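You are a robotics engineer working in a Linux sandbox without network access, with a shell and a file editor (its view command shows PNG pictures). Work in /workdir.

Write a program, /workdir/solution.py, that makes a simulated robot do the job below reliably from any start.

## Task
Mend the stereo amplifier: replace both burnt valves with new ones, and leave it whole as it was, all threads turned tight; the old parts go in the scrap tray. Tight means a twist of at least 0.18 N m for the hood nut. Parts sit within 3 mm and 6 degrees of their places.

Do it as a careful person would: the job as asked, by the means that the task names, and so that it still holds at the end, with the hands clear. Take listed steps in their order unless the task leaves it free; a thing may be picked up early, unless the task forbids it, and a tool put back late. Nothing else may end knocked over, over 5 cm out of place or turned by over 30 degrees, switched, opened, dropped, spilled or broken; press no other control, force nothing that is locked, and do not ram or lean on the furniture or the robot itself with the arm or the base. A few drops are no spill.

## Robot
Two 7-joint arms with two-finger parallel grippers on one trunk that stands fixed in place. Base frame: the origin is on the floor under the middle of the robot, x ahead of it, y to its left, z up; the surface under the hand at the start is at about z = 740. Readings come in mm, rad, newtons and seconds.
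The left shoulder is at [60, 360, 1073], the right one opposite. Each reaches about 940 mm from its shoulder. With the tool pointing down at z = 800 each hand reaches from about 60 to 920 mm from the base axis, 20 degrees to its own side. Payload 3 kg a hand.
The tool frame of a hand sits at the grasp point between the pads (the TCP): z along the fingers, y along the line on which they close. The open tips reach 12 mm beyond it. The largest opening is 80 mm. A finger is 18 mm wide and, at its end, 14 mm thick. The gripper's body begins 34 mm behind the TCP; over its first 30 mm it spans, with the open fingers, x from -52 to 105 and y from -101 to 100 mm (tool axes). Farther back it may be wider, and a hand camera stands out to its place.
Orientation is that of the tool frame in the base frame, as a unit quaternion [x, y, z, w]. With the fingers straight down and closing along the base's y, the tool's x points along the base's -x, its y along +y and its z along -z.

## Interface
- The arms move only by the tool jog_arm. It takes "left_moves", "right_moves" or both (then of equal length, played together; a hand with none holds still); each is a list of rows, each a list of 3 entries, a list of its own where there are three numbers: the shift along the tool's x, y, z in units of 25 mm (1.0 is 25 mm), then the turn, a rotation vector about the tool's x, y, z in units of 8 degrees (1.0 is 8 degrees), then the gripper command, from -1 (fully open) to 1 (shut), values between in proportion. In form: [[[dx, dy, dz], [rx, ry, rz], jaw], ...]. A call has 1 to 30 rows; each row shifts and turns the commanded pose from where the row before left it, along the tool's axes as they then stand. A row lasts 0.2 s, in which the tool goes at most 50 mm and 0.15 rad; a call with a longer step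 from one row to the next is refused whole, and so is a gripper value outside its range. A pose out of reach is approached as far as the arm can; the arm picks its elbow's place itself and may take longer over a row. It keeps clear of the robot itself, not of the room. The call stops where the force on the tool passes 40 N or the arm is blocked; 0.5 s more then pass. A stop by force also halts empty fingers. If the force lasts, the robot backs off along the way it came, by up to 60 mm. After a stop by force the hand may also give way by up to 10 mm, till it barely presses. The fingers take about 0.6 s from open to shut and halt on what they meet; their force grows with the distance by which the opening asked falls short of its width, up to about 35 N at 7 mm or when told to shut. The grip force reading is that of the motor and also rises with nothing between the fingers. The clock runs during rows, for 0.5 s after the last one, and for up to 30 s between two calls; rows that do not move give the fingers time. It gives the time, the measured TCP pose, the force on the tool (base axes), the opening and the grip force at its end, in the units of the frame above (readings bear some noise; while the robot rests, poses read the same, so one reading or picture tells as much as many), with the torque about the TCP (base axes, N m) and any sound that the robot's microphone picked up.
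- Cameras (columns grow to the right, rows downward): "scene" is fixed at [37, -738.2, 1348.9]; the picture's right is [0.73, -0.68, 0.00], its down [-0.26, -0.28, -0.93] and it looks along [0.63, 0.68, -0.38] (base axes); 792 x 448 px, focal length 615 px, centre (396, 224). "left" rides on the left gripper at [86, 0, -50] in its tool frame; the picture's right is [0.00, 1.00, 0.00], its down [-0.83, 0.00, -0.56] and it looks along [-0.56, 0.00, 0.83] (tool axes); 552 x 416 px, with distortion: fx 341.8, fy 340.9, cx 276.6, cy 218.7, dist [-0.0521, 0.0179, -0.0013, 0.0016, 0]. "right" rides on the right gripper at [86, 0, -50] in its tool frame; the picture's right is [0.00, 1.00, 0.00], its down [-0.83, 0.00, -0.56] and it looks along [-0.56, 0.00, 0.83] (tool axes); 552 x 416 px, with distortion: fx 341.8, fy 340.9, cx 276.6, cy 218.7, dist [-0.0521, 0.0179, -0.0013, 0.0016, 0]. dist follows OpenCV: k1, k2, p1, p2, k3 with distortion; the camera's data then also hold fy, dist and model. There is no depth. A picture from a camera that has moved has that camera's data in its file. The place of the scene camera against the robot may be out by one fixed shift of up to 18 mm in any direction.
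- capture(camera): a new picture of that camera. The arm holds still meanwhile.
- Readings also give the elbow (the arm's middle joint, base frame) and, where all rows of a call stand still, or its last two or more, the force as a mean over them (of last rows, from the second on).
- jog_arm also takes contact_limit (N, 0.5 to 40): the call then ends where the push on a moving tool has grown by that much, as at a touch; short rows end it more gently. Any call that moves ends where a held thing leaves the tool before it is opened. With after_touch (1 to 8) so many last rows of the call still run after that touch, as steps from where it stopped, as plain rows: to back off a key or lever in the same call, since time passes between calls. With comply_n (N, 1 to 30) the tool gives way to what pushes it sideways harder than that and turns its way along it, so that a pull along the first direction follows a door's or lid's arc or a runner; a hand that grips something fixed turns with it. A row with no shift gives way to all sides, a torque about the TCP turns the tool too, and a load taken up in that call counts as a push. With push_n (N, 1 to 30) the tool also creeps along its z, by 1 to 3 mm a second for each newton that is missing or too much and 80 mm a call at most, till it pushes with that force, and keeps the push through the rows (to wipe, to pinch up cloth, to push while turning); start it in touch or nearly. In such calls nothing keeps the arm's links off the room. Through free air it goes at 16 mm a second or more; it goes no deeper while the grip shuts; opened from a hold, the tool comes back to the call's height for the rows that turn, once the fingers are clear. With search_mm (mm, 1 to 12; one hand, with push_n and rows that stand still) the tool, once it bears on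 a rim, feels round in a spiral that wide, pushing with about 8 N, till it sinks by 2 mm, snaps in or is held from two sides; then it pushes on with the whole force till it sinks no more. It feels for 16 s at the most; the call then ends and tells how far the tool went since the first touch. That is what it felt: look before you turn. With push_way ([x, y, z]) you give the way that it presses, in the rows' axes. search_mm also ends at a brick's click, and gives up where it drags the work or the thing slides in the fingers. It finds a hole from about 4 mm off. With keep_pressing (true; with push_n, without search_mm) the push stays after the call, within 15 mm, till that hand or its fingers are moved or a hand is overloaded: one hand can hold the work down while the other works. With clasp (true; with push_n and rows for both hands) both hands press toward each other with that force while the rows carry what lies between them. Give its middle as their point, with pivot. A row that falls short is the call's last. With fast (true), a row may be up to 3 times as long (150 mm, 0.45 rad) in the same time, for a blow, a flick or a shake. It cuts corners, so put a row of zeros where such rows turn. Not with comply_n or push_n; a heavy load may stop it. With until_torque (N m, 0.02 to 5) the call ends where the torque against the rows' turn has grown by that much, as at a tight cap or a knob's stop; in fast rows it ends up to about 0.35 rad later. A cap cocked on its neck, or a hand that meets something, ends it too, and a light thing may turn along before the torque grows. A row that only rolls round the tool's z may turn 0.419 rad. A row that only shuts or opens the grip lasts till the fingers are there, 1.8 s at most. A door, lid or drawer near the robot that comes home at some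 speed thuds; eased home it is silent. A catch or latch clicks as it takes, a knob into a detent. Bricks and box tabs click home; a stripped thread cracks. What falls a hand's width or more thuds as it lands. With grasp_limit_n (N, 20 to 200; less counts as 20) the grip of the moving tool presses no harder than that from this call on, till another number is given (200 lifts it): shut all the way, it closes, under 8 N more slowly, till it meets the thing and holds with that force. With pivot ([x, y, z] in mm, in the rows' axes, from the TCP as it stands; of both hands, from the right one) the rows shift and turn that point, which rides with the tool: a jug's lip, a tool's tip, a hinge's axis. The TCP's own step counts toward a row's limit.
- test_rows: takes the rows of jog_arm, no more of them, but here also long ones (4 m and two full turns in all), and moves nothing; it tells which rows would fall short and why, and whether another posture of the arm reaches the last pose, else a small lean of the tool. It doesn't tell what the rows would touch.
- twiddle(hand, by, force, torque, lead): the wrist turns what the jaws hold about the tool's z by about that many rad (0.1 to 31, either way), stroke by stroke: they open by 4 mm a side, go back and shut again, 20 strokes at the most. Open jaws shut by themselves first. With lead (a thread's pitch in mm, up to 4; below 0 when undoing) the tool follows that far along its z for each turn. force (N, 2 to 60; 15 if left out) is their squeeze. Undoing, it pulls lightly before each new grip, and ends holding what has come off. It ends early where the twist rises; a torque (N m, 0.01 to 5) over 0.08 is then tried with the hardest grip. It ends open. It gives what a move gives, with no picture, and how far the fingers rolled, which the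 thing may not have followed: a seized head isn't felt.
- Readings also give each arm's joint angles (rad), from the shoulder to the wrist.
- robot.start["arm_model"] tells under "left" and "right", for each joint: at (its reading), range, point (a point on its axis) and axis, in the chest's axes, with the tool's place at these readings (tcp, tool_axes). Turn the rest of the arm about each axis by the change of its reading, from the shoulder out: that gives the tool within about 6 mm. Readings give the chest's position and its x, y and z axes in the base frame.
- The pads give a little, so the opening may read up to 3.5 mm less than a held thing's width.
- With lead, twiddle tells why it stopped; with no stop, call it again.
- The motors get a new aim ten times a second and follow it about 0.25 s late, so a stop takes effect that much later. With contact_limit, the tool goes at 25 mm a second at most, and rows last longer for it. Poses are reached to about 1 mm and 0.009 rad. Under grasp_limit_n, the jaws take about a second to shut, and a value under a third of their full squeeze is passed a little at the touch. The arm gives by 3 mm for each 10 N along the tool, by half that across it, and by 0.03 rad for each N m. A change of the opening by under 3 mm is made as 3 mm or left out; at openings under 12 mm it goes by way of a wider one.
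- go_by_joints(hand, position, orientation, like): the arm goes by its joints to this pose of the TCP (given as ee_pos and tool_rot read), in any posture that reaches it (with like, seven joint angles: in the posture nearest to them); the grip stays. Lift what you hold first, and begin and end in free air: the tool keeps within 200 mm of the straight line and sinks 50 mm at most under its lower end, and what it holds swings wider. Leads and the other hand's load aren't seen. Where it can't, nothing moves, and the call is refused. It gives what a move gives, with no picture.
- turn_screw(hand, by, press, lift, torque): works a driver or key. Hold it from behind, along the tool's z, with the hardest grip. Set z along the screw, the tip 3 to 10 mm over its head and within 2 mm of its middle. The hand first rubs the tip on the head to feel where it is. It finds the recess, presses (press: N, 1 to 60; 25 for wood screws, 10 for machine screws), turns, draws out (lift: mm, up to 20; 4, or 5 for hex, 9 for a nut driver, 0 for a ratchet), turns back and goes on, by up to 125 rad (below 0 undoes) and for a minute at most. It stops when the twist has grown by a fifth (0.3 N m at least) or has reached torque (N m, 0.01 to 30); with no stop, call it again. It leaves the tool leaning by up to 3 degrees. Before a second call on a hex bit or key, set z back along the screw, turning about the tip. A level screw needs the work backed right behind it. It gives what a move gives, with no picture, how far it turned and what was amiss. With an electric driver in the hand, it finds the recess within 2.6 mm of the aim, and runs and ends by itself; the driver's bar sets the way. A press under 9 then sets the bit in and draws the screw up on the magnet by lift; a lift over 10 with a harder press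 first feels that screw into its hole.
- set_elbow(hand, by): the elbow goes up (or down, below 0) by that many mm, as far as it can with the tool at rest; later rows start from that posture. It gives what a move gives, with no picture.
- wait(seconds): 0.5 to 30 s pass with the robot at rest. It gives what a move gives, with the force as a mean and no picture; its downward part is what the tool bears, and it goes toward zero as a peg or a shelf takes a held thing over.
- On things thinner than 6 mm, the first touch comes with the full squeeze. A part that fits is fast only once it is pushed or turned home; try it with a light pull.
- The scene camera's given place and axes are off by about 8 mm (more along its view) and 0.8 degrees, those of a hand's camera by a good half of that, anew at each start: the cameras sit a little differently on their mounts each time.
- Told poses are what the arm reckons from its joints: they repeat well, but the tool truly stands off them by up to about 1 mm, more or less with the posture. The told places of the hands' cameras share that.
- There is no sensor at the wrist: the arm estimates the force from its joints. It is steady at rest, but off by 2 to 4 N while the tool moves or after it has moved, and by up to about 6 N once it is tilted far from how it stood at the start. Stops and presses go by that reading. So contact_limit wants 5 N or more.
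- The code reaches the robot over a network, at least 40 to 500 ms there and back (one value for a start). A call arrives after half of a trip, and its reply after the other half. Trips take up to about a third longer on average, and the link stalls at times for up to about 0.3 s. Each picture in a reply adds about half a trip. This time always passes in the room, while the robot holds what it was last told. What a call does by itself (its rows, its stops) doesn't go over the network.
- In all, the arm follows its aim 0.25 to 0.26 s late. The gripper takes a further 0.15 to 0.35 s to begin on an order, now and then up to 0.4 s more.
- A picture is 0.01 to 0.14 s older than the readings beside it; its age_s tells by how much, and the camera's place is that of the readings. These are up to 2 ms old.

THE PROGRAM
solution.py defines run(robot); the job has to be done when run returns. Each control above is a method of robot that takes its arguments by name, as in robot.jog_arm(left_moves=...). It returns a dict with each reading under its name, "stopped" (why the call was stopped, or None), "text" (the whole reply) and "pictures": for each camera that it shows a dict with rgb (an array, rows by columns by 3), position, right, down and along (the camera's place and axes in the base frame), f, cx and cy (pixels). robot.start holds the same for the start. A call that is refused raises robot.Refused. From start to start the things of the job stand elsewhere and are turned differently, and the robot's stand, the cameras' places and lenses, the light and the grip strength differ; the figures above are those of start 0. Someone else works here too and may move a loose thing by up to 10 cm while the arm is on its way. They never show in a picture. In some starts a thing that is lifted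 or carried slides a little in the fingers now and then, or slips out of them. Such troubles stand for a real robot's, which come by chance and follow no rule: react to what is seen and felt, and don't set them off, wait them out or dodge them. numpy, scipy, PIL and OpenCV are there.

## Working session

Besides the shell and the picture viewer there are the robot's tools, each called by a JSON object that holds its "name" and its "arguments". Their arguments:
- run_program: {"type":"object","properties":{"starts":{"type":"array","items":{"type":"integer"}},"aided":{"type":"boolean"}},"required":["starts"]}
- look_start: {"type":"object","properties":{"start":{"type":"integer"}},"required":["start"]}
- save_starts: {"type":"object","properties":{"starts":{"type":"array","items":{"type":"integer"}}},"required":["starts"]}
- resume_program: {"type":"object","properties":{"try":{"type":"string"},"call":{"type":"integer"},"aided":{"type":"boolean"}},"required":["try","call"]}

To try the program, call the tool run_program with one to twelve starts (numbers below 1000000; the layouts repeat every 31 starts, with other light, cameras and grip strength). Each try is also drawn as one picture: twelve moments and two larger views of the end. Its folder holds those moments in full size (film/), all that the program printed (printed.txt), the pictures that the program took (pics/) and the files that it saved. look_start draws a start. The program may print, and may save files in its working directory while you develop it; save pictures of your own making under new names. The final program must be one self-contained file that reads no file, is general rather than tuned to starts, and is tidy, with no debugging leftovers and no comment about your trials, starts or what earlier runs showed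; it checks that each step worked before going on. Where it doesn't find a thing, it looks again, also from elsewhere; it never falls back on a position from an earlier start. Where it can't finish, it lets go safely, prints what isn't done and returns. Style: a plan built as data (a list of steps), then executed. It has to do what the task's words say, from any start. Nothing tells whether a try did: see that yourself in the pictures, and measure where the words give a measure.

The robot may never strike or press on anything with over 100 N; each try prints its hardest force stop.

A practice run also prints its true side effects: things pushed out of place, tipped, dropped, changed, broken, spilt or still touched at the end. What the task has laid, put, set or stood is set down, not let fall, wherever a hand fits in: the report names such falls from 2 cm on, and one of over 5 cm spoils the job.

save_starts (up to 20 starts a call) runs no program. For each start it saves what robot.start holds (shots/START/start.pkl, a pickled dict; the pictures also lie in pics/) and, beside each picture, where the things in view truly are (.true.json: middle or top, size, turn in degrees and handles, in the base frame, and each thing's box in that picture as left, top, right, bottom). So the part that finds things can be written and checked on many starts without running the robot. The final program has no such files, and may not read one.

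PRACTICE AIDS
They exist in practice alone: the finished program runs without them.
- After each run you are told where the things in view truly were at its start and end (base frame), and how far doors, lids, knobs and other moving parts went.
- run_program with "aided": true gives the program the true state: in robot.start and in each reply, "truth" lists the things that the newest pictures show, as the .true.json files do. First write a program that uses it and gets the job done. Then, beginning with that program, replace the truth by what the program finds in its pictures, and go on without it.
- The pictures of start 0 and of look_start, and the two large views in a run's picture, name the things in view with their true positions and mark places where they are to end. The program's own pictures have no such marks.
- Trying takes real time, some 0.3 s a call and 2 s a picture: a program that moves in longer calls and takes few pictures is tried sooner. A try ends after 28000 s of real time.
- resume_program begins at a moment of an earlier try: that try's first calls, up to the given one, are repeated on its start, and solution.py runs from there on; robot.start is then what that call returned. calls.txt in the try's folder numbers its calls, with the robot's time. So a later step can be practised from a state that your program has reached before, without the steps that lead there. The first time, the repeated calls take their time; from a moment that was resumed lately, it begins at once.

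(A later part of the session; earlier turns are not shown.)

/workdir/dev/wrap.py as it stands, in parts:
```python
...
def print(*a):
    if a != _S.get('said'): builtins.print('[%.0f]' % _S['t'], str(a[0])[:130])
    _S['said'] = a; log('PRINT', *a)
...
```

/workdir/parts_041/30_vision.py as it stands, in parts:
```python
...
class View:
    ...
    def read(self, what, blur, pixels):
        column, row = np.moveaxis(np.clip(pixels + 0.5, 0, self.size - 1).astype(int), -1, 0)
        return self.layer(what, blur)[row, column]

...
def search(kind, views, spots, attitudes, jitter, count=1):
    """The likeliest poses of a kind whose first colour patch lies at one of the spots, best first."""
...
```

{"name": "run_program", "arguments": {"starts": [300,301,302,303,304,305,306,307,308,309], "aided": false}}

```text
start 300: the program ran to its end; ended at 936 s after 376 calls; force stops 0; side effects: none; picture: runs/041_start300/film.png
truly, at the start (base frame, mm): valve hood middle [654.0, -48.0, 862.0], turned -90.0 degrees; new valve middle [604.0, 237.0, 764.0], turned -134.0 degrees; new valve middle [649.0, 121.0, 764.0], turned -47.0 degrees; hood nut middle [654.0, -48.0, 881.0], turned -90.0 degrees; burnt valve middle [654.0, -6.0, 834.0], turned -90.0 degrees; burnt valve middle [654.0, -90.0, 834.0], turned -90.0 degrees; scrap top [679.0, -328.0, 752.0], turned -90.0 degrees; scrap tray middle [679.0, -328.0, 765.0], turned -90.0 degrees; stereo amplifier middle [682.0, -48.0, 817.0], turned -90.0 degrees; kit board middle [709.0, -48.0, 744.0], turned -90.0 degrees; valve holder middle [669.0, 212.0, 758.0], turned -90.0 degrees
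truly, at the end (base frame, mm): valve hood middle [654.0, -49.0, 862.0], turned -90.0 degrees; new valve middle [654.0, -90.0, 834.0], turned -86.0 degrees; new valve middle [654.0, -6.0, 834.0], turned 34.0 degrees; hood nut middle [654.0, -48.0, 881.0], turned -130.0 degrees; burnt valve middle [678.0, -289.0, 768.0], turned -91.0 degrees; burnt valve middle [680.0, -354.0, 768.0], turned 81.0 degrees; scrap top [679.0, -328.0, 752.0], turned -90.0 degrees
truly, parts that move: teal mailer right front ear turns from 90 (shut) to 0 (open) degrees: -0 at the start, -0 to -0 on the way, -0 at the end; teal mailer front wall turns from 90 (shut) to 0 (open) degrees: 0 at the start, 0 to 0 on the way, 0 at the end
The amplifier is mended.

start 301: the program ran to its end; ended at 995 s after 402 calls; force stops 0; side effects: none; picture: runs/041_start301/film.png
truly, at the start (base frame, mm): valve hood middle [654.0, 2.0, 862.0], turned -90.0 degrees; new valve middle [723.0, 344.0, 764.0], turned -145.0 degrees; new valve middle [723.0, 179.0, 764.0], turned -95.0 degrees; hood nut middle [654.0, 2.0, 881.0], turned -90.0 degrees; burnt valve middle [654.0, 44.0, 834.0], turned -90.0 degrees; burnt valve middle [654.0, -40.0, 834.0], turned -90.0 degrees; scrap top [679.0, -278.0, 752.0], turned -90.0 degrees; valve holder middle [669.0, 262.0, 758.0], turned -90.0 degrees
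truly, at the end (base frame, mm): valve hood middle [654.0, 3.0, 862.0], turned -90.0 degrees; new valve middle [654.0, -40.0, 834.0], turned -5.0 degrees; new valve middle [654.0, 44.0, 834.0], turned 103.0 degrees; hood nut middle [654.0, 2.0, 881.0], turned -160.0 degrees; burnt valve middle [678.0, -238.0, 768.0], turned -90.0 degrees; burnt valve middle [684.0, -301.0, 768.0], turned 85.0 degrees; scrap top [679.0, -278.0, 752.0], turned -90.0 degrees
The amplifier is mended.

start 302: the program ran to its end; ended at 930 s after 370 calls; force stops 0; side effects: none; picture: runs/041_start302/film.png
truly, at the start (base frame, mm): valve hood middle [654.0, 2.0, 862.0], turned -90.0 degrees; new valve middle [586.0, 240.0, 763.0], turned 94.0 degrees; new valve middle [722.0, 201.0, 763.0], turned -85.0 degrees; hood nut middle [654.0, 2.0, 881.0], turned -90.0 degrees; burnt valve middle [654.0, 44.0, 834.0], turned -90.0 degrees; burnt valve middle [654.0, -40.0, 834.0], turned -90.0 degrees; scrap top [679.0, -278.0, 752.0], turned -90.0 degrees; valve holder middle [669.0, 262.0, 758.0], turned -90.0 degrees; stereo amplifier middle [682.0, 2.0, 817.0], turned -90.0 degrees; scrap tray middle [679.0, -278.0, 765.0], turned -90.0 degrees
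truly, at the end (base frame, mm): valve hood middle [653.0, 2.0, 862.0], turned -90.0 degrees; new valve middle [654.0, -40.0, 834.0], turned -48.0 degrees; new valve middle [654.0, 44.0, 834.0], turned 33.0 degrees; hood nut middle [654.0, 2.0, 881.0], turned -131.0 degrees; burnt valve middle [678.0, -240.0, 768.0], turned -90.0 degrees; burnt valve middle [684.0, -302.0, 768.0], turned 85.0 degrees; scrap top [679.0, -278.0, 752.0], turned -90.0 degrees
truly, parts that move: teal mailer right front ear turns from 90 (shut) to 0 (open) degrees: -0 at the start, -0 to -0 on the way, -0 at the end; teal mailer front wall turns from 90 (shut) to 0 (open) degrees: 0 at the start, 0 to 0 on the way, 0 at the end
The amplifier is mended.

start 303: the program ran to its end; ended at 946 s after 409 calls; force stops 0; side effects: none; picture: runs/041_start303/film.png
truly, at the start (base frame, mm): valve hood middle [704.0, 52.0, 862.0], turned -90.0 degrees; new valve middle [736.0, 430.0, 763.0], turned -35.0 degrees; new valve middle [770.0, 249.0, 763.0], turned -168.0 degrees; hood nut middle [704.0, 52.0, 881.0], turned -90.0 degrees; burnt valve middle [704.0, 94.0, 834.0], turned -90.0 degrees; burnt valve middle [704.0, 10.0, 834.0], turned -90.0 degrees; scrap top [729.0, -228.0, 752.0], turned -90.0 degrees; valve holder middle [719.0, 312.0, 758.0], turned -90.0 degrees; scrap tray middle [729.0, -228.0, 765.0], turned -90.0 degrees
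truly, at the end (base frame, mm): valve hood middle [704.0, 53.0, 862.0], turned -90.0 degrees; new valve middle [704.0, 94.0, 834.0], turned 79.0 degrees; new valve middle [704.0, 10.0, 834.0], turned -72.0 degrees; hood nut middle [704.0, 52.0, 881.0], turned -175.0 degrees; burnt valve middle [737.0, -186.0, 767.0], turned -88.0 degrees; burnt valve middle [728.0, -265.0, 768.0], turned 84.0 degrees; scrap top [729.0, -228.0, 752.0], turned -90.0 degrees
truly, parts that move: teal mailer right front ear turns from 90 (shut) to 0 (open) degrees: -0 at the start, -0 to -0 on the way, -0 at the end; teal mailer right outer wall turns from 90 (shut) to 0 (open) degrees: 0 at the start, 0 to 0 on the way, 0 at the end; teal mailer front wall turns from 90 (shut) to 0 (open) degrees: 0 at the start, 0 to 0 on the way, 0 at the end; teal mailer left outer wall turns from 90 (shut) to 0 (open) degrees: 0 at the start, 0 to 0 on the way, 0 at the end; teal mailer left front ear turns from 90 (shut) to 0 (open) degrees: -0 at the start, -0 to -0 on the way, -0 at the end
The amplifier is mended.

start 304: the program ran to its end; ended at 1038 s after 399 calls; force stops 0; side effects: none; picture: runs/041_start304/film.png
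truly, at the start (base frame, mm): valve hood middle [704.0, 2.0, 862.0], turned -90.0 degrees; new valve middle [689.0, 331.0, 764.0], turned 176.0 degrees; new valve middle [748.0, 181.0, 764.0], turned -180.0 degrees; hood nut middle [704.0, 2.0, 881.0], turned -90.0 degrees; burnt valve middle [704.0, 44.0, 834.0], turned -90.0 degrees; burnt valve middle [704.0, -40.0, 834.0], turned -90.0 degrees; scrap top [729.0, -278.0, 752.0], turned -90.0 degrees; valve holder middle [719.0, 262.0, 758.0], turned -90.0 degrees; scrap tray middle [729.0, -278.0, 765.0], turned -90.0 degrees; stereo amplifier middle [732.0, 2.0, 817.0], turned -90.0 degrees
truly, at the end (base frame, mm): valve hood middle [705.0, 2.0, 862.0], turned -90.0 degrees; new valve middle [704.0, -40.0, 834.0], turned -66.0 degrees; new valve middle [704.0, 44.0, 834.0], turned 34.0 degrees; hood nut middle [704.0, 2.0, 881.0], turned -143.0 degrees; burnt valve middle [734.0, -234.0, 768.0], turned -88.0 degrees; burnt valve middle [733.0, -314.0, 768.0], turned 85.0 degrees; scrap top [729.0, -278.0, 752.0], turned -90.0 degrees
truly, parts that move: teal mailer right front ear turns from 90 (shut) to 0 (open) degrees: -0 at the start, -0 to -0 on the way, -0 at the end; teal mailer front wall turns from 90 (shut) to 0 (open) degrees: 0 at the start, 0 to 0 on the way, 0 at the end
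The amplifier is mended.

start 305: the program ran to its end; ended at 1021 s after 395 calls; force stops 0; side effects: none; picture: runs/041_start305/film.png
truly, at the start (base frame, mm): valve hood middle [754.0, 52.0, 862.0], turned -90.0 degrees; new valve middle [704.0, 379.0, 764.0], turned -68.0 degrees; new valve middle [781.0, 223.0, 764.0], turned -34.0 degrees; hood nut middle [754.0, 52.0, 881.0], turned -90.0 degrees; burnt valve middle [754.0, 94.0, 834.0], turned -90.0 degrees; burnt valve middle [754.0, 10.0, 834.0], turned -90.0 degrees; scrap top [779.0, -228.0, 752.0], turned -90.0 degrees; valve holder middle [769.0, 312.0, 758.0], turned -90.0 degrees; scrap tray middle [779.0, -228.0, 765.0], turned -90.0 degrees; stereo amplifier middle [782.0, 52.0, 817.0], turned -90.0 degrees
truly, at the end (base frame, mm): valve hood middle [754.0, 53.0, 862.0], turned -90.0 degrees; new valve middle [754.0, 10.0, 834.0], turned -65.0 degrees; new valve middle [754.0, 94.0, 834.0], turned 101.0 degrees; hood nut middle [754.0, 52.0, 881.0], turned -21.0 degrees; burnt valve middle [750.0, -232.0, 767.0], turned -3.0 degrees; burnt valve middle [781.0, -216.0, 767.0], turned 171.0 degrees; scrap top [779.0, -228.0, 752.0], turned -90.0 degrees
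truly, parts that move: teal mailer right front ear turns from 90 (shut) to 0 (open) degrees: -0 at the start, -0 to -0 on the way, -0 at the end; teal mailer front wall turns from 90 (shut) to 0 (open) degrees: 0 at the start, 0 to 0 on the way, 0 at the end
The amplifier is mended.

start 306: the program ran to its end; ended at 1040 s after 394 calls; force stops 0; side effects: none; picture: runs/041_start306/film.png
truly, at the start (base frame, mm): valve hood middle [504.0, 52.0, 862.0], turned -90.0 degrees; new valve middle [436.0, 384.0, 764.0], turned 110.0 degrees; new valve middle [581.0, 217.0, 764.0], turned -152.0 degrees; hood nut middle [504.0, 52.0, 881.0], turned -90.0 degrees; burnt valve middle [504.0, 94.0, 834.0], turned -90.0 degrees; burnt valve middle [504.0, 10.0, 834.0], turned -90.0 degrees; scrap top [529.0, -228.0, 752.0], turned -90.0 degrees; scrap tray middle [529.0, -228.0, 765.0], turned -90.0 degrees; valve holder middle [519.0, 312.0, 758.0], turned -90.0 degrees; stereo amplifier middle [532.0, 52.0, 817.0], turned -90.0 degrees; kit board middle [559.0, 52.0, 744.0], turned -90.0 degrees
truly, at the end (base frame, mm): valve hood middle [505.0, 53.0, 862.0], turned -90.0 degrees; new valve middle [504.0, 10.0, 834.0], turned -27.0 degrees; new valve middle [504.0, 94.0, 834.0], turned 57.0 degrees; hood nut middle [504.0, 52.0, 881.0], turned -118.0 degrees; burnt valve middle [530.0, -205.0, 768.0], turned -82.0 degrees; burnt valve middle [536.0, -252.0, 768.0], turned 88.0 degrees; scrap top [529.0, -228.0, 752.0], turned -90.0 degrees
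truly, parts that move: teal mailer right front ear turns from 90 (shut) to 0 (open) degrees: -0 at the start, -0 to -0 on the way, -0 at the end; teal mailer front wall turns from 90 (shut) to 0 (open) degrees: 0 at the start, 0 to 0 on the way, 0 at the end
The amplifier is mended.

start 307: the program ran to its end; ended at 1017 s after 397 calls; force stops 0; side effects: none; picture: runs/041_start307/film.png
truly, at the start (base frame, mm): valve hood middle [604.0, -48.0, 862.0], turned -90.0 degrees; new valve middle [569.0, 313.0, 764.0], turned -76.0 degrees; new valve middle [677.0, 185.0, 764.0], turned -120.0 degrees; hood nut middle [604.0, -48.0, 881.0], turned -90.0 degrees; burnt valve middle [604.0, -6.0, 834.0], turned -90.0 degrees; burnt valve middle [604.0, -90.0, 834.0], turned -90.0 degrees; scrap top [629.0, -328.0, 752.0], turned -90.0 degrees; valve holder middle [619.0, 212.0, 758.0], turned -90.0 degrees; scrap tray middle [629.0, -328.0, 765.0], turned -90.0 degrees; stereo amplifier middle [632.0, -48.0, 817.0], turned -90.0 degrees
truly, at the end (base frame, mm): valve hood middle [604.0, -49.0, 862.0], turned -90.0 degrees; new valve middle [604.0, -90.0, 834.0], turned -94.0 degrees; new valve middle [604.0, -6.0, 834.0], turned 33.0 degrees; hood nut middle [604.0, -48.0, 881.0], turned -124.0 degrees; burnt valve middle [630.0, -291.0, 768.0], turned 88.0 degrees; burnt valve middle [629.0, -352.0, 768.0], turned 83.0 degrees; scrap top [629.0, -328.0, 752.0], turned -90.0 degrees
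truly, parts that move: teal mailer right front ear turns from 90 (shut) to 0 (open) degrees: -0 at the start, -0 to -0 on the way, -0 at the end; teal mailer front wall turns from 90 (shut) to 0 (open) degrees: 0 at the start, 0 to 0 on the way, 0 at the end
The amplifier is mended.

start 308: the program ran to its end; ended at 982 s after 407 calls; force stops 0; side effects: none; picture: runs/041_start308/film.png
truly, at the start (base frame, mm): valve hood middle [604.0, 52.0, 862.0], turned -90.0 degrees; new valve middle [667.0, 383.0, 767.0], turned 43.0 degrees; new valve middle [567.0, 222.0, 764.0], turned -178.0 degrees; hood nut middle [604.0, 52.0, 881.0], turned -90.0 degrees; burnt valve middle [604.0, 94.0, 834.0], turned -90.0 degrees; burnt valve middle [604.0, 10.0, 834.0], turned -90.0 degrees; scrap top [629.0, -228.0, 752.0], turned -90.0 degrees; scrap tray middle [629.0, -228.0, 765.0], turned -90.0 degrees; stereo amplifier middle [632.0, 52.0, 817.0], turned -90.0 degrees; kit board middle [659.0, 52.0, 744.0], turned -90.0 degrees; valve holder middle [619.0, 312.0, 758.0], turned -90.0 degrees
truly, at the end (base frame, mm): valve hood middle [605.0, 52.0, 862.0], turned -90.0 degrees; new valve middle [604.0, 94.0, 834.0], turned 79.0 degrees; new valve middle [604.0, 10.0, 834.0], turned -72.0 degrees; hood nut middle [604.0, 52.0, 881.0], turned -149.0 degrees; burnt valve middle [631.0, -191.0, 768.0], turned -84.0 degrees; burnt valve middle [631.0, -252.0, 768.0], turned 83.0 degrees; scrap top [629.0, -228.0, 752.0], turned -90.0 degrees
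truly, parts that move: teal mailer right front ear turns from 90 (shut) to 0 (open) degrees: -0 at the start, -0 to -0 on the way, -0 at the end; teal mailer front wall turns from 90 (shut) to 0 (open) degrees: 0 at the start, 0 to 0 on the way, 0 at the end; teal mailer left front ear turns from 90 (shut) to 0 (open) degrees: -0 at the start, -0 to -0 on the way, -0 at the end
The amplifier is mended.

start 309: the program ran to its end; ended at 998 s after 412 calls; force stops 0; side effects: none; picture: runs/041_start309/film.png
truly, at the start (base frame, mm): valve hood middle [704.0, -148.0, 862.0], turned -90.0 degrees; new valve middle [795.0, 205.0, 764.0], turned 60.0 degrees; new valve middle [797.0, 86.0, 764.0], turned -39.0 degrees; hood nut middle [704.0, -148.0, 881.0], turned -90.0 degrees; burnt valve middle [704.0, -106.0, 834.0], turned -90.0 degrees; burnt valve middle [704.0, -190.0, 834.0], turned -90.0 degrees; scrap top [729.0, -428.0, 752.0], turned -90.0 degrees; valve holder middle [719.0, 112.0, 758.0], turned -90.0 degrees
truly, at the end (base frame, mm): valve hood middle [704.0, -148.0, 862.0], turned -90.0 degrees; new valve middle [704.0, -190.0, 834.0], turned -94.0 degrees; new valve middle [704.0, -106.0, 834.0], turned 103.0 degrees; hood nut middle [704.0, -148.0, 881.0], turned -129.0 degrees; burnt valve middle [736.0, -378.0, 768.0], turned -90.0 degrees; burnt valve middle [734.0, -464.0, 768.0], turned 85.0 degrees; scrap top [729.0, -428.0, 752.0], turned -90.0 degrees
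truly, parts that move: teal mailer right front ear turns from 90 (shut) to 0 (open) degrees: -0 at the start, -0 to -0 on the way, -0 at the end; teal mailer front wall turns from 90 (shut) to 0 (open) degrees: 0 at the start, 0 to 0 on the way, 0 at the end; teal mailer left front ear turns from 90 (shut) to 0 (open) degrees: -0 at the start, -0 to -0 on the way, -0 at the end
The amplifier is mended.
```

View /workdir/runs/041_start305/film.png

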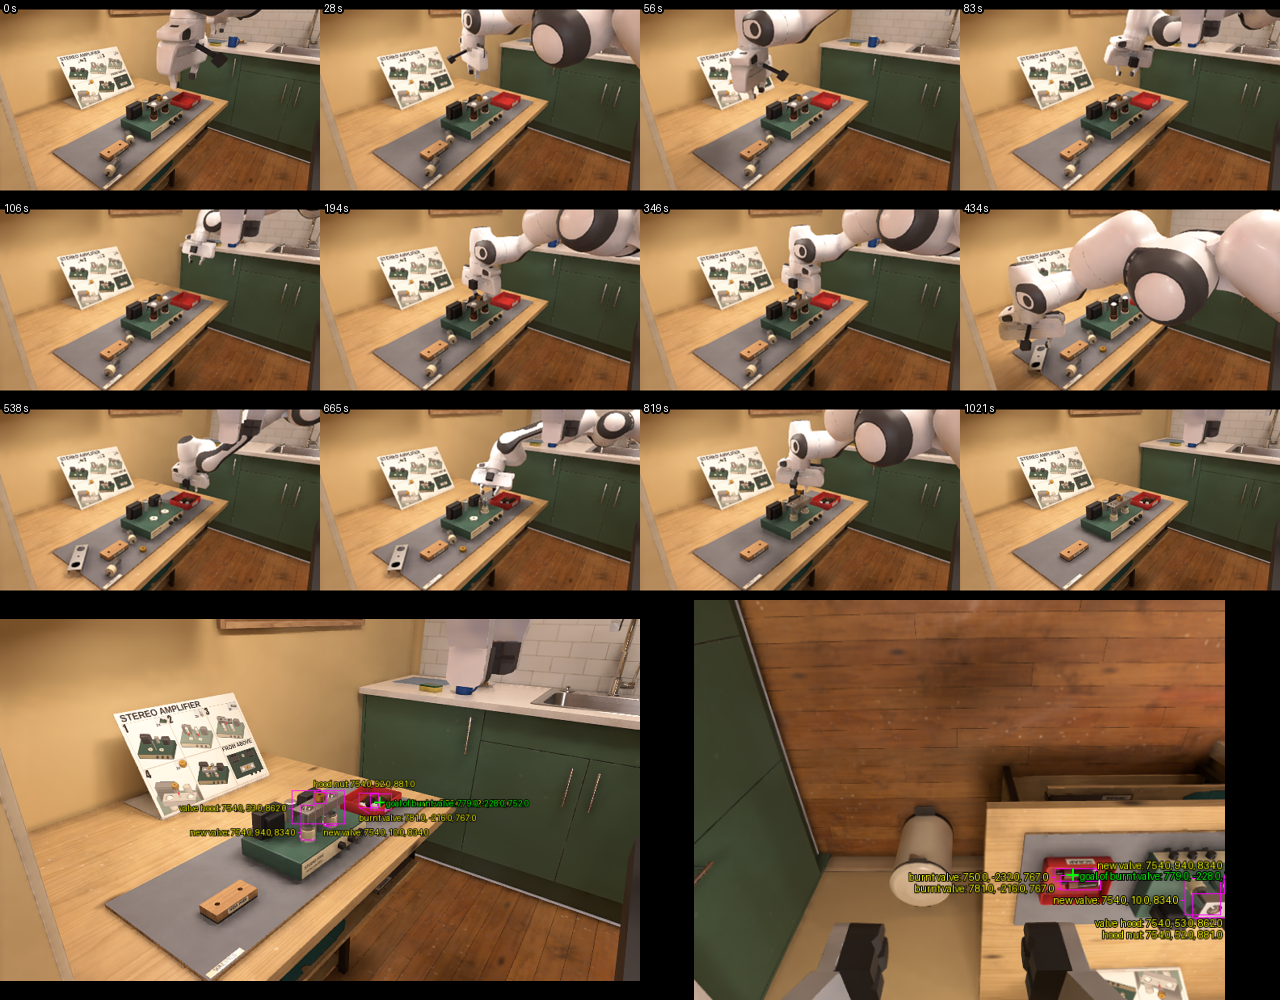

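```bash
cd /workdir; for r in runs/041_*; do echo == $r; cat $r/printed.txt; done; ls runs/041_start305; ls runs/041_start305/film; grep -i "twiddle" runs/041_start305/calls.txt | cut -c1-300
```

```text
== runs/041_start300
The amplifier is mended.
== runs/041_start301
The amplifier is mended.
== runs/041_start302
The amplifier is mended.
== runs/041_start303
The amplifier is mended.
== runs/041_start304
The amplifier is mended.
== runs/041_start305
The amplifier is mended.
== runs/041_start306
The amplifier is mended.
== runs/041_start307
The amplifier is mended.
== runs/041_start308
The amplifier is mended.
== runs/041_start309
The amplifier is mended.
calls.txt
film
film.png
pics
printed.txt
solution.py
00_0s.png
01_28s.png
02_56s.png
03_83s.png
04_106s.png
05_194s.png
06_346s.png
07_434s.png
08_538s.png
09_665s.png
10_819s.png
11_1021s.png
75 193.9 s twiddle
86 278.1 s twiddle
97 346.3 s twiddle
366 868.6 s twiddle
377 952.8 s twiddle
388 1009.5 s twiddle
```

{"name": "run_program", "arguments": {"starts": [310,311,312,313,314,315,316,317,318,319,320], "aided": false}}

```text
start 310: the program ran to its end; ended at 1394 s after 621 calls; force stops 0; side effects: none; picture: runs/042_start310/film.png
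truly, at the start (base frame, mm): valve hood middle [754.0, 52.0, 862.0], turned -90.0 degrees; new valve middle [816.0, 355.0, 763.0], turned 1.0 degrees; new valve middle [847.0, 253.0, 763.0], turned 138.0 degrees; hood nut middle [754.0, 52.0, 881.0], turned -90.0 degrees; burnt valve middle [754.0, 94.0, 834.0], turned -90.0 degrees; burnt valve middle [754.0, 10.0, 834.0], turned -90.0 degrees; scrap top [779.0, -228.0, 752.0], turned -90.0 degrees; valve holder middle [769.0, 312.0, 758.0], turned -90.0 degrees; scrap tray middle [779.0, -228.0, 765.0], turned -90.0 degrees
truly, at the end (base frame, mm): valve hood middle [755.0, 53.0, 862.0], turned -90.0 degrees; new valve middle [754.0, 10.0, 834.0], turned -57.0 degrees; new valve middle [754.0, 94.0, 834.0], turned 78.0 degrees; hood nut middle [754.0, 52.0, 881.0], turned -141.0 degrees; burnt valve middle [744.0, -232.0, 768.0], turned -2.0 degrees; burnt valve middle [779.0, -217.0, 768.0], turned 170.0 degrees; scrap top [779.0, -228.0, 752.0], turned -90.0 degrees
While trying to unscrew the hood nut and set it aside: the nut slipped out of the fingers.
The amplifier is mended.

start 311: the program ran to its end; ended at 933 s after 364 calls; force stops 0; side effects: none; picture: runs/042_start311/film.png
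truly, at the start (base frame, mm): valve hood middle [654.0, -98.0, 862.0], turned -90.0 degrees; new valve middle [738.0, 219.0, 764.0], turned 84.0 degrees; new valve middle [666.0, 72.0, 777.0], turned 6.0 degrees; hood nut middle [654.0, -98.0, 881.0], turned -90.0 degrees; burnt valve middle [654.0, -56.0, 834.0], turned -90.0 degrees; burnt valve middle [654.0, -140.0, 834.0], turned -90.0 degrees; scrap top [679.0, -378.0, 752.0], turned -90.0 degrees; scrap tray middle [679.0, -378.0, 765.0], turned -90.0 degrees; stereo amplifier middle [682.0, -98.0, 817.0], turned -90.0 degrees; valve holder middle [669.0, 162.0, 758.0], turned -90.0 degrees
truly, at the end (base frame, mm): valve hood middle [654.0, -98.0, 862.0], turned -90.0 degrees; new valve middle [654.0, -140.0, 834.0], turned -70.0 degrees; new valve middle [654.0, -56.0, 834.0], turned 57.0 degrees; hood nut middle [654.0, -98.0, 881.0], turned -124.0 degrees; burnt valve middle [677.0, -412.0, 768.0], turned -90.0 degrees; burnt valve middle [681.0, -354.0, 768.0], turned 83.0 degrees; scrap top [679.0, -378.0, 752.0], turned -90.0 degrees
truly, parts that move: teal mailer right outer wall turns from 90 (shut) to 0 (open) degrees: 0 at the start, 0 to 0 on the way, 0 at the end; teal mailer right front ear turns from 90 (shut) to 0 (open) degrees: -0 at the start, -0 to -0 on the way, -0 at the end; teal mailer front wall turns from 90 (shut) to 0 (open) degrees: 0 at the start, 0 to 0 on the way, 0 at the end
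The amplifier is mended.

start 312: the program ran to its end; ended at 1012 s after 401 calls; force stops 0; side effects: none; picture: runs/042_start312/film.png
truly, at the start (base frame, mm): valve hood middle [554.0, 2.0, 862.0], turned -90.0 degrees; new valve middle [631.0, 259.0, 764.0], turned 92.0 degrees; new valve middle [575.0, 189.0, 764.0], turned 0.0 degrees; hood nut middle [554.0, 2.0, 881.0], turned -90.0 degrees; burnt valve middle [554.0, 44.0, 834.0], turned -90.0 degrees; burnt valve middle [554.0, -40.0, 834.0], turned -90.0 degrees; scrap top [579.0, -278.0, 752.0], turned -90.0 degrees; scrap tray middle [579.0, -278.0, 765.0], turned -90.0 degrees; valve holder middle [569.0, 262.0, 758.0], turned -90.0 degrees; stereo amplifier middle [582.0, 2.0, 817.0], turned -90.0 degrees; kit board middle [609.0, 2.0, 744.0], turned -90.0 degrees
truly, at the end (base frame, mm): valve hood middle [554.0, 1.0, 862.0], turned -90.0 degrees; new valve middle [554.0, -40.0, 834.0], turned -72.0 degrees; new valve middle [554.0, 44.0, 834.0], turned 56.0 degrees; hood nut middle [554.0, 2.0, 881.0], turned 77.0 degrees; burnt valve middle [580.0, -253.0, 768.0], turned 87.0 degrees; burnt valve middle [578.0, -305.0, 768.0], turned 80.0 degrees; scrap top [579.0, -278.0, 752.0], turned -90.0 degrees
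truly, parts that move: teal mailer right front ear turns from 90 (shut) to 0 (open) degrees: -0 at the start, -0 to -0 on the way, -0 at the end; teal mailer front wall turns from 90 (shut) to 0 (open) degrees: 0 at the start, 0 to 0 on the way, 0 at the end; teal mailer left front ear turns from 90 (shut) to 0 (open) degrees: -0 at the start, -0 to -0 on the way, -0 at the end
The amplifier is mended.

start 313: the program ran to its end; ended at 1005 s after 420 calls; force stops 0; side effects: none; picture: runs/042_start313/film.png
truly, at the start (base frame, mm): valve hood middle [604.0, 2.0, 862.0], turned -90.0 degrees; new valve middle [545.0, 222.0, 764.0], turned 95.0 degrees; new valve middle [642.0, 192.0, 764.0], turned 5.0 degrees; hood nut middle [604.0, 2.0, 881.0], turned -90.0 degrees; burnt valve middle [604.0, 44.0, 834.0], turned -90.0 degrees; burnt valve middle [604.0, -40.0, 834.0], turned -90.0 degrees; scrap top [629.0, -278.0, 752.0], turned -90.0 degrees; valve holder middle [619.0, 262.0, 758.0], turned -90.0 degrees; scrap tray middle [629.0, -278.0, 765.0], turned -90.0 degrees
truly, at the end (base frame, mm): valve hood middle [604.0, 2.0, 862.0], turned -89.0 degrees; new valve middle [604.0, -40.0, 834.0], turned -26.0 degrees; new valve middle [604.0, 44.0, 834.0], turned 122.0 degrees; hood nut middle [604.0, 2.0, 881.0], turned -145.0 degrees; burnt valve middle [633.0, -242.0, 768.0], turned -86.0 degrees; burnt valve middle [631.0, -294.0, 768.0], turned 88.0 degrees; scrap top [629.0, -278.0, 752.0], turned -90.0 degrees
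truly, parts that move: teal mailer right front ear turns from 90 (shut) to 0 (open) degrees: -0 at the start, -0 to -0 on the way, -0 at the end; teal mailer front wall turns from 90 (shut) to 0 (open) degrees: 0 at the start, 0 to 0 on the way, 0 at the end; teal mailer left front ear turns from 90 (shut) to 0 (open) degrees: -0 at the start, -0 to -0 on the way, -0 at the end
The amplifier is mended.

start 314: the program ran to its end; ended at 1112 s after 411 calls; force stops 0; side effects: none; picture: runs/042_start314/film.png
truly, at the start (base frame, mm): valve hood middle [604.0, -148.0, 862.0], turned -90.0 degrees; new valve middle [641.0, 182.0, 764.0], turned 154.0 degrees; new valve middle [650.0, 45.0, 764.0], turned -2.0 degrees; hood nut middle [604.0, -148.0, 881.0], turned -90.0 degrees; burnt valve middle [604.0, -106.0, 834.0], turned -90.0 degrees; burnt valve middle [604.0, -190.0, 834.0], turned -90.0 degrees; scrap top [629.0, -428.0, 752.0], turned -90.0 degrees; valve holder middle [619.0, 112.0, 758.0], turned -90.0 degrees; stereo amplifier middle [632.0, -148.0, 817.0], turned -90.0 degrees; scrap tray middle [629.0, -428.0, 765.0], turned -90.0 degrees
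truly, at the end (base frame, mm): valve hood middle [604.0, -147.0, 862.0], turned -90.0 degrees; new valve middle [604.0, -190.0, 834.0], turned -95.0 degrees; new valve middle [604.0, -106.0, 834.0], turned 101.0 degrees; hood nut middle [604.0, -148.0, 881.0], turned 63.0 degrees; burnt valve middle [639.0, -386.0, 768.0], turned 89.0 degrees; burnt valve middle [630.0, -454.0, 768.0], turned 79.0 degrees; scrap top [629.0, -428.0, 752.0], turned -90.0 degrees
truly, parts that move: teal mailer right front ear turns from 90 (shut) to 0 (open) degrees: -0 at the start, -0 to -0 on the way, -0 at the end; teal mailer front wall turns from 90 (shut) to 0 (open) degrees: 0 at the start, 0 to 0 on the way, 0 at the end
The amplifier is mended.

start 315: the program ran to its end; ended at 954 s after 401 calls; force stops 0; side effects: none; picture: runs/042_start315/film.png
truly, at the start (base frame, mm): valve hood middle [604.0, 52.0, 862.0], turned -90.0 degrees; new valve middle [592.0, 392.0, 763.0], turned 51.0 degrees; new valve middle [672.0, 264.0, 763.0], turned -35.0 degrees; hood nut middle [604.0, 52.0, 881.0], turned -90.0 degrees; burnt valve middle [604.0, 94.0, 834.0], turned -90.0 degrees; burnt valve middle [604.0, 10.0, 834.0], turned -90.0 degrees; scrap top [629.0, -228.0, 752.0], turned -90.0 degrees; valve holder middle [619.0, 312.0, 758.0], turned -90.0 degrees; stereo amplifier middle [632.0, 52.0, 817.0], turned -90.0 degrees; scrap tray middle [629.0, -228.0, 765.0], turned -90.0 degrees; kit board middle [659.0, 52.0, 744.0], turned -90.0 degrees
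truly, at the end (base frame, mm): valve hood middle [605.0, 52.0, 862.0], turned -90.0 degrees; new valve middle [604.0, 94.0, 834.0], turned 57.0 degrees; new valve middle [604.0, 10.0, 834.0], turned -48.0 degrees; hood nut middle [604.0, 52.0, 881.0], turned -142.0 degrees; burnt valve middle [631.0, -190.0, 768.0], turned -86.0 degrees; burnt valve middle [635.0, -251.0, 768.0], turned 85.0 degrees; scrap top [629.0, -228.0, 752.0], turned -90.0 degrees
truly, parts that move: teal mailer right front ear turns from 90 (shut) to 0 (open) degrees: -0 at the start, -0 to -0 on the way, -0 at the end; teal mailer front wall turns from 90 (shut) to 0 (open) degrees: 0 at the start, 0 to 0 on the way, 0 at the end
The amplifier is mended.

start 316: the program ran to its end; ended at 1233 s after 457 calls; force stops 0; side effects: none; picture: runs/042_start316/film.png
truly, at the start (base frame, mm): valve hood middle [654.0, -48.0, 862.0], turned -90.0 degrees; new valve middle [599.0, 299.0, 764.0], turned 124.0 degrees; new valve middle [653.0, 141.0, 764.0], turned 177.0 degrees; hood nut middle [654.0, -48.0, 881.0], turned -90.0 degrees; burnt valve middle [654.0, -6.0, 834.0], turned -90.0 degrees; burnt valve middle [654.0, -90.0, 834.0], turned -90.0 degrees; scrap top [679.0, -328.0, 752.0], turned -90.0 degrees; scrap tray middle [679.0, -328.0, 765.0], turned -90.0 degrees; valve holder middle [669.0, 212.0, 758.0], turned -90.0 degrees; stereo amplifier middle [682.0, -48.0, 817.0], turned -90.0 degrees
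truly, at the end (base frame, mm): valve hood middle [655.0, -48.0, 862.0], turned -90.0 degrees; new valve middle [654.0, -90.0, 834.0], turned -31.0 degrees; new valve middle [654.0, -6.0, 834.0], turned 38.0 degrees; hood nut middle [654.0, -48.0, 881.0], turned 67.0 degrees; burnt valve middle [677.0, -290.0, 768.0], turned -90.0 degrees; burnt valve middle [682.0, -350.0, 768.0], turned 88.0 degrees; scrap top [679.0, -328.0, 752.0], turned -90.0 degrees
truly, parts that move: teal mailer right front ear turns from 90 (shut) to 0 (open) degrees: -0 at the start, -0 to -0 on the way, -0 at the end; teal mailer front wall turns from 90 (shut) to 0 (open) degrees: 0 at the start, 0 to 0 on the way, 0 at the end; teal mailer left front ear turns from 90 (shut) to 0 (open) degrees: -0 at the start, -0 to -0 on the way, -0 at the end
While trying to put the hood back on: the hood slipped out of the fingers.
The amplifier is mended.

start 317: the program ran to its end; ended at 997 s after 400 calls; force stops 0; side effects: none; picture: runs/042_start317/film.png
truly, at the start (base frame, mm): valve hood middle [654.0, -48.0, 862.0], turned -90.0 degrees; new valve middle [605.0, 274.0, 764.0], turned 85.0 degrees; new valve middle [612.0, 165.0, 764.0], turned -124.0 degrees; hood nut middle [654.0, -48.0, 881.0], turned -90.0 degrees; burnt valve middle [654.0, -6.0, 834.0], turned -90.0 degrees; burnt valve middle [654.0, -90.0, 834.0], turned -90.0 degrees; scrap top [679.0, -328.0, 752.0], turned -90.0 degrees; scrap tray middle [679.0, -328.0, 765.0], turned -90.0 degrees; stereo amplifier middle [682.0, -48.0, 817.0], turned -90.0 degrees; kit board middle [709.0, -48.0, 744.0], turned -90.0 degrees; valve holder middle [669.0, 212.0, 758.0], turned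 -90.0 degrees
truly, at the end (base frame, mm): valve hood middle [654.0, -48.0, 862.0], turned -90.0 degrees; new valve middle [654.0, -90.0, 834.0], turned -47.0 degrees; new valve middle [654.0, -6.0, 834.0], turned 103.0 degrees; hood nut middle [654.0, -48.0, 881.0], turned -134.0 degrees; burnt valve middle [676.0, -289.0, 768.0], turned -90.0 degrees; burnt valve middle [680.0, -355.0, 768.0], turned 80.0 degrees; scrap top [679.0, -328.0, 752.0], turned -90.0 degrees
truly, parts that move: teal mailer right front ear turns from 90 (shut) to 0 (open) degrees: -0 at the start, -0 to -0 on the way, -0 at the end; teal mailer front wall turns from 90 (shut) to 0 (open) degrees: 0 at the start, 0 to 0 on the way, 0 at the end; teal mailer left front ear turns from 90 (shut) to 0 (open) degrees: -0 at the start, -0 to -0 on the way, -0 at the end
The amplifier is mended.

start 318: the program ran to its end; ended at 960 s after 373 calls; force stops 0; side effects: none; picture: runs/042_start318/film.png
truly, at the start (base frame, mm): valve hood middle [704.0, 2.0, 862.0], turned -90.0 degrees; new valve middle [715.0, 338.0, 764.0], turned 10.0 degrees; new valve middle [719.0, 234.0, 798.0], turned -90.0 degrees; hood nut middle [704.0, 2.0, 881.0], turned -90.0 degrees; burnt valve middle [704.0, 44.0, 834.0], turned -90.0 degrees; burnt valve middle [704.0, -40.0, 834.0], turned -90.0 degrees; scrap top [729.0, -278.0, 752.0], turned -90.0 degrees; scrap tray middle [729.0, -278.0, 765.0], turned -90.0 degrees; valve holder middle [719.0, 262.0, 758.0], turned -90.0 degrees; stereo amplifier middle [732.0, 2.0, 817.0], turned -90.0 degrees
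truly, at the end (base frame, mm): valve hood middle [704.0, 2.0, 862.0], turned -90.0 degrees; new valve middle [704.0, 44.0, 834.0], turned 168.0 degrees; new valve middle [704.0, -40.0, 834.0], turned -15.0 degrees; hood nut middle [704.0, 2.0, 881.0], turned -112.0 degrees; burnt valve middle [737.0, -234.0, 768.0], turned -88.0 degrees; burnt valve middle [723.0, -314.0, 768.0], turned 85.0 degrees; scrap top [729.0, -278.0, 752.0], turned -90.0 degrees
truly, parts that move: teal mailer front wall turns from 90 (shut) to 0 (open) degrees: 0 at the start, 0 to 0 on the way, 0 at the end
The amplifier is mended.

start 319: the program ran to its end; ended at 970 s after 415 calls; force stops 0; side effects: none; picture: runs/042_start319/film.png
truly, at the start (base frame, mm): valve hood middle [704.0, 2.0, 862.0], turned -90.0 degrees; new valve middle [738.0, 360.0, 764.0], turned 37.0 degrees; new valve middle [691.0, 167.0, 764.0], turned 154.0 degrees; hood nut middle [704.0, 2.0, 881.0], turned -90.0 degrees; burnt valve middle [704.0, 44.0, 834.0], turned -90.0 degrees; burnt valve middle [704.0, -40.0, 834.0], turned -90.0 degrees; scrap top [729.0, -278.0, 752.0], turned -90.0 degrees; scrap tray middle [729.0, -278.0, 765.0], turned -90.0 degrees; valve holder middle [719.0, 262.0, 758.0], turned -90.0 degrees; stereo amplifier middle [732.0, 2.0, 817.0], turned -90.0 degrees
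truly, at the end (base frame, mm): valve hood middle [704.0, 2.0, 862.0], turned -90.0 degrees; new valve middle [704.0, 44.0, 834.0], turned 96.0 degrees; new valve middle [704.0, -40.0, 834.0], turned -93.0 degrees; hood nut middle [704.0, 2.0, 881.0], turned -139.0 degrees; burnt valve middle [738.0, -234.0, 768.0], turned -87.0 degrees; burnt valve middle [728.0, -313.0, 768.0], turned 85.0 degrees; scrap top [729.0, -278.0, 752.0], turned -90.0 degrees
truly, parts that move: teal mailer right front ear turns from 90 (shut) to 0 (open) degrees: -0 at the start, -0 to -0 on the way, -0 at the end; teal mailer front wall turns from 90 (shut) to 0 (open) degrees: 0 at the start, 0 to 0 on the way, 0 at the end
While trying to put the hood back on: the hood slipped out of the fingers.
While trying to put the hood back on: the hood slipped out of the fingers.
The amplifier is mended.

start 320: the program ran to its end; ended at 931 s after 345 calls; force stops 0; side effects: none; picture: runs/042_start320/film.png
truly, at the start (base frame, mm): valve hood middle [704.0, -48.0, 862.0], turned -90.0 degrees; new valve middle [673.0, 287.0, 764.0], turned -119.0 degrees; new valve middle [651.0, 136.0, 764.0], turned -170.0 degrees; hood nut middle [704.0, -48.0, 881.0], turned -90.0 degrees; burnt valve middle [704.0, -6.0, 834.0], turned -90.0 degrees; burnt valve middle [704.0, -90.0, 834.0], turned -90.0 degrees; scrap top [729.0, -328.0, 752.0], turned -90.0 degrees; scrap tray middle [729.0, -328.0, 765.0], turned -90.0 degrees; valve holder middle [719.0, 212.0, 758.0], turned -90.0 degrees
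truly, at the end (base frame, mm): valve hood middle [704.0, -48.0, 862.0], turned -90.0 degrees; new valve middle [704.0, -6.0, 834.0], turned 30.0 degrees; new valve middle [704.0, -90.0, 834.0], turned -72.0 degrees; hood nut middle [704.0, -48.0, 881.0], turned -154.0 degrees; burnt valve middle [734.0, -279.0, 768.0], turned -88.0 degrees; burnt valve middle [723.0, -362.0, 768.0], turned 86.0 degrees; scrap top [729.0, -328.0, 752.0], turned -90.0 degrees
truly, parts that move: teal mailer right front ear turns from 90 (shut) to 0 (open) degrees: -0 at the start, -0 to -0 on the way, -0 at the end; teal mailer front wall turns from 90 (shut) to 0 (open) degrees: 0 at the start, 0 to 0 on the way, 0 at the end
The amplifier is mended.
```

```bash
cd /workdir; for r in runs/037_* runs/039_* runs/040_*; do python3 - "$r" <<'E'
import sys,re
L=open(sys.argv[1]+'/log.txt').read().splitlines()
i=max(k for k,l in enumerate(L) if 'STEP screw the hood' in l)
out=[]
for l in L[i:]:
    if re.search(r' seen nut',l):
        m=re.search(r'true tilt (\d+) yaw ([-\d.]+)',l); out.append(m.group(2))
    if 'twiddle' in l:
        out.append('<'+l.split('|')[-1].strip()+('T' if 'torque as' in l else '')+'>')
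print(sys.argv[1][5:],' '.join(out))
E
done
```

```text
037_start209 6.0 59.0 <12.008> 92.0 <18.5> 115.0 <7.906T> 37.0
037_start210 6.0 36.0 <12.008> 68.0 <18.326> 112.0 <8.308T> 10.0
037_start211 -169.0 -139.0 <12.008> -95.0 <18.675> -86.0 <7.749T> -161.0
037_start212 -135.0 -149.0 <12.008> -102.0 <18.85> -114.0 <7.592T> -177.0
037_start213 54.0 92.0 <12.008> 125.0 <18.5> 149.0 <7.592T> 66.0
037_start214 84.0 46.0 <12.008> 75.0 <18.151> 125.0 <8.133T> 21.0
037_start215 18.0 48.0 <12.008> 86.0 <18.5> 119.0 <8.029T> 29.0
037_start216 -91.0 -90.0 <12.008> -58.0 <18.5> -39.0 <7.592T> -113.0
037_start217 -142.0 -134.0 <12.008> -103.0 <18.85> -109.0 <7.034T> -161.0
037_start218 -91.0 -91.0 <12.008> -58.0 <18.675> -38.0 <8.343T> -112.0
039_start219 71.0 94.0 <12.008> 137.0 <18.151> -176.0 <8.133T> 71.0
039_start220 -16.0 104.0 <12.008> 137.0 <18.85> 151.0 <7.487T> 77.0
039_start221 89.0 90.0 <12.008> 122.0 <18.326> 165.0 <8.378T> 64.0
039_start222 -106.0 -76.0 <12.008> -43.0 <18.675> -17.0 <7.749T> -105.0
039_start223 -116.0 -94.0 <12.008> -50.0 <18.85> -47.0 <7.924T> -120.0
039_start224 -117.0 -136.0 -136.0 -136.0 -56.0 -53.0 -53.0 -68.0 <12.008> -38.0 <18.675> -26.0 <7.313T> -96.0
039_start225 -155.0 -126.0 <12.008> -95.0 <18.151> -60.0 <8.133T> -154.0
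039_start226 -130.0 -99.0 <12.008> -51.0 <18.5> -30.0 <8.029T> -127.0
039_start227 91.0 100.0 100.0 144.0 <12.008> 175.0 <18.85> 174.0 <7.575T> 121.0
039_start228 -112.0 -112.0 -112.0 <12.008> -84.0 <18.85> -74.0 <7.592T> -140.0
040_start229 -166.0 -136.0 <12.008> -100.0 <18.675> -102.0 <7.313T> -165.0
040_start230 -91.0 -76.0 <12.008> -43.0 <17.279> 47.0 <9.058T> -103.0
040_start231 -153.0 -119.0 <12.008> -87.0 <18.326> -61.0 <7.854T> -142.0
040_start235 87.0 87.0 <12.008> 122.0 <18.326> 141.0 <7.854T> 62.0
040_start237 -128.0 -158.0 <12.008> -124.0 <18.85> -120.0 <7.487T> 176.0
040_start243 38.0 30.0 <12.008> 77.0 <18.85> 66.0 <7.487T> 3.0
040_start246 -135.0 -106.0 <12.008> -88.0 <19.199> -109.0 <6.702T> -132.0
040_start248 19.0 11.0 <12.008> 33.0 <19.024> 14.0 <7.208T> -25.0
040_start249 -92.0 -91.0 <12.008> -58.0 <19.024> -81.0 <7.226T> -118.0
040_start256 -155.0 -127.0 <12.008> -95.0 <18.326> -61.0 <8.29T> -151.0
```

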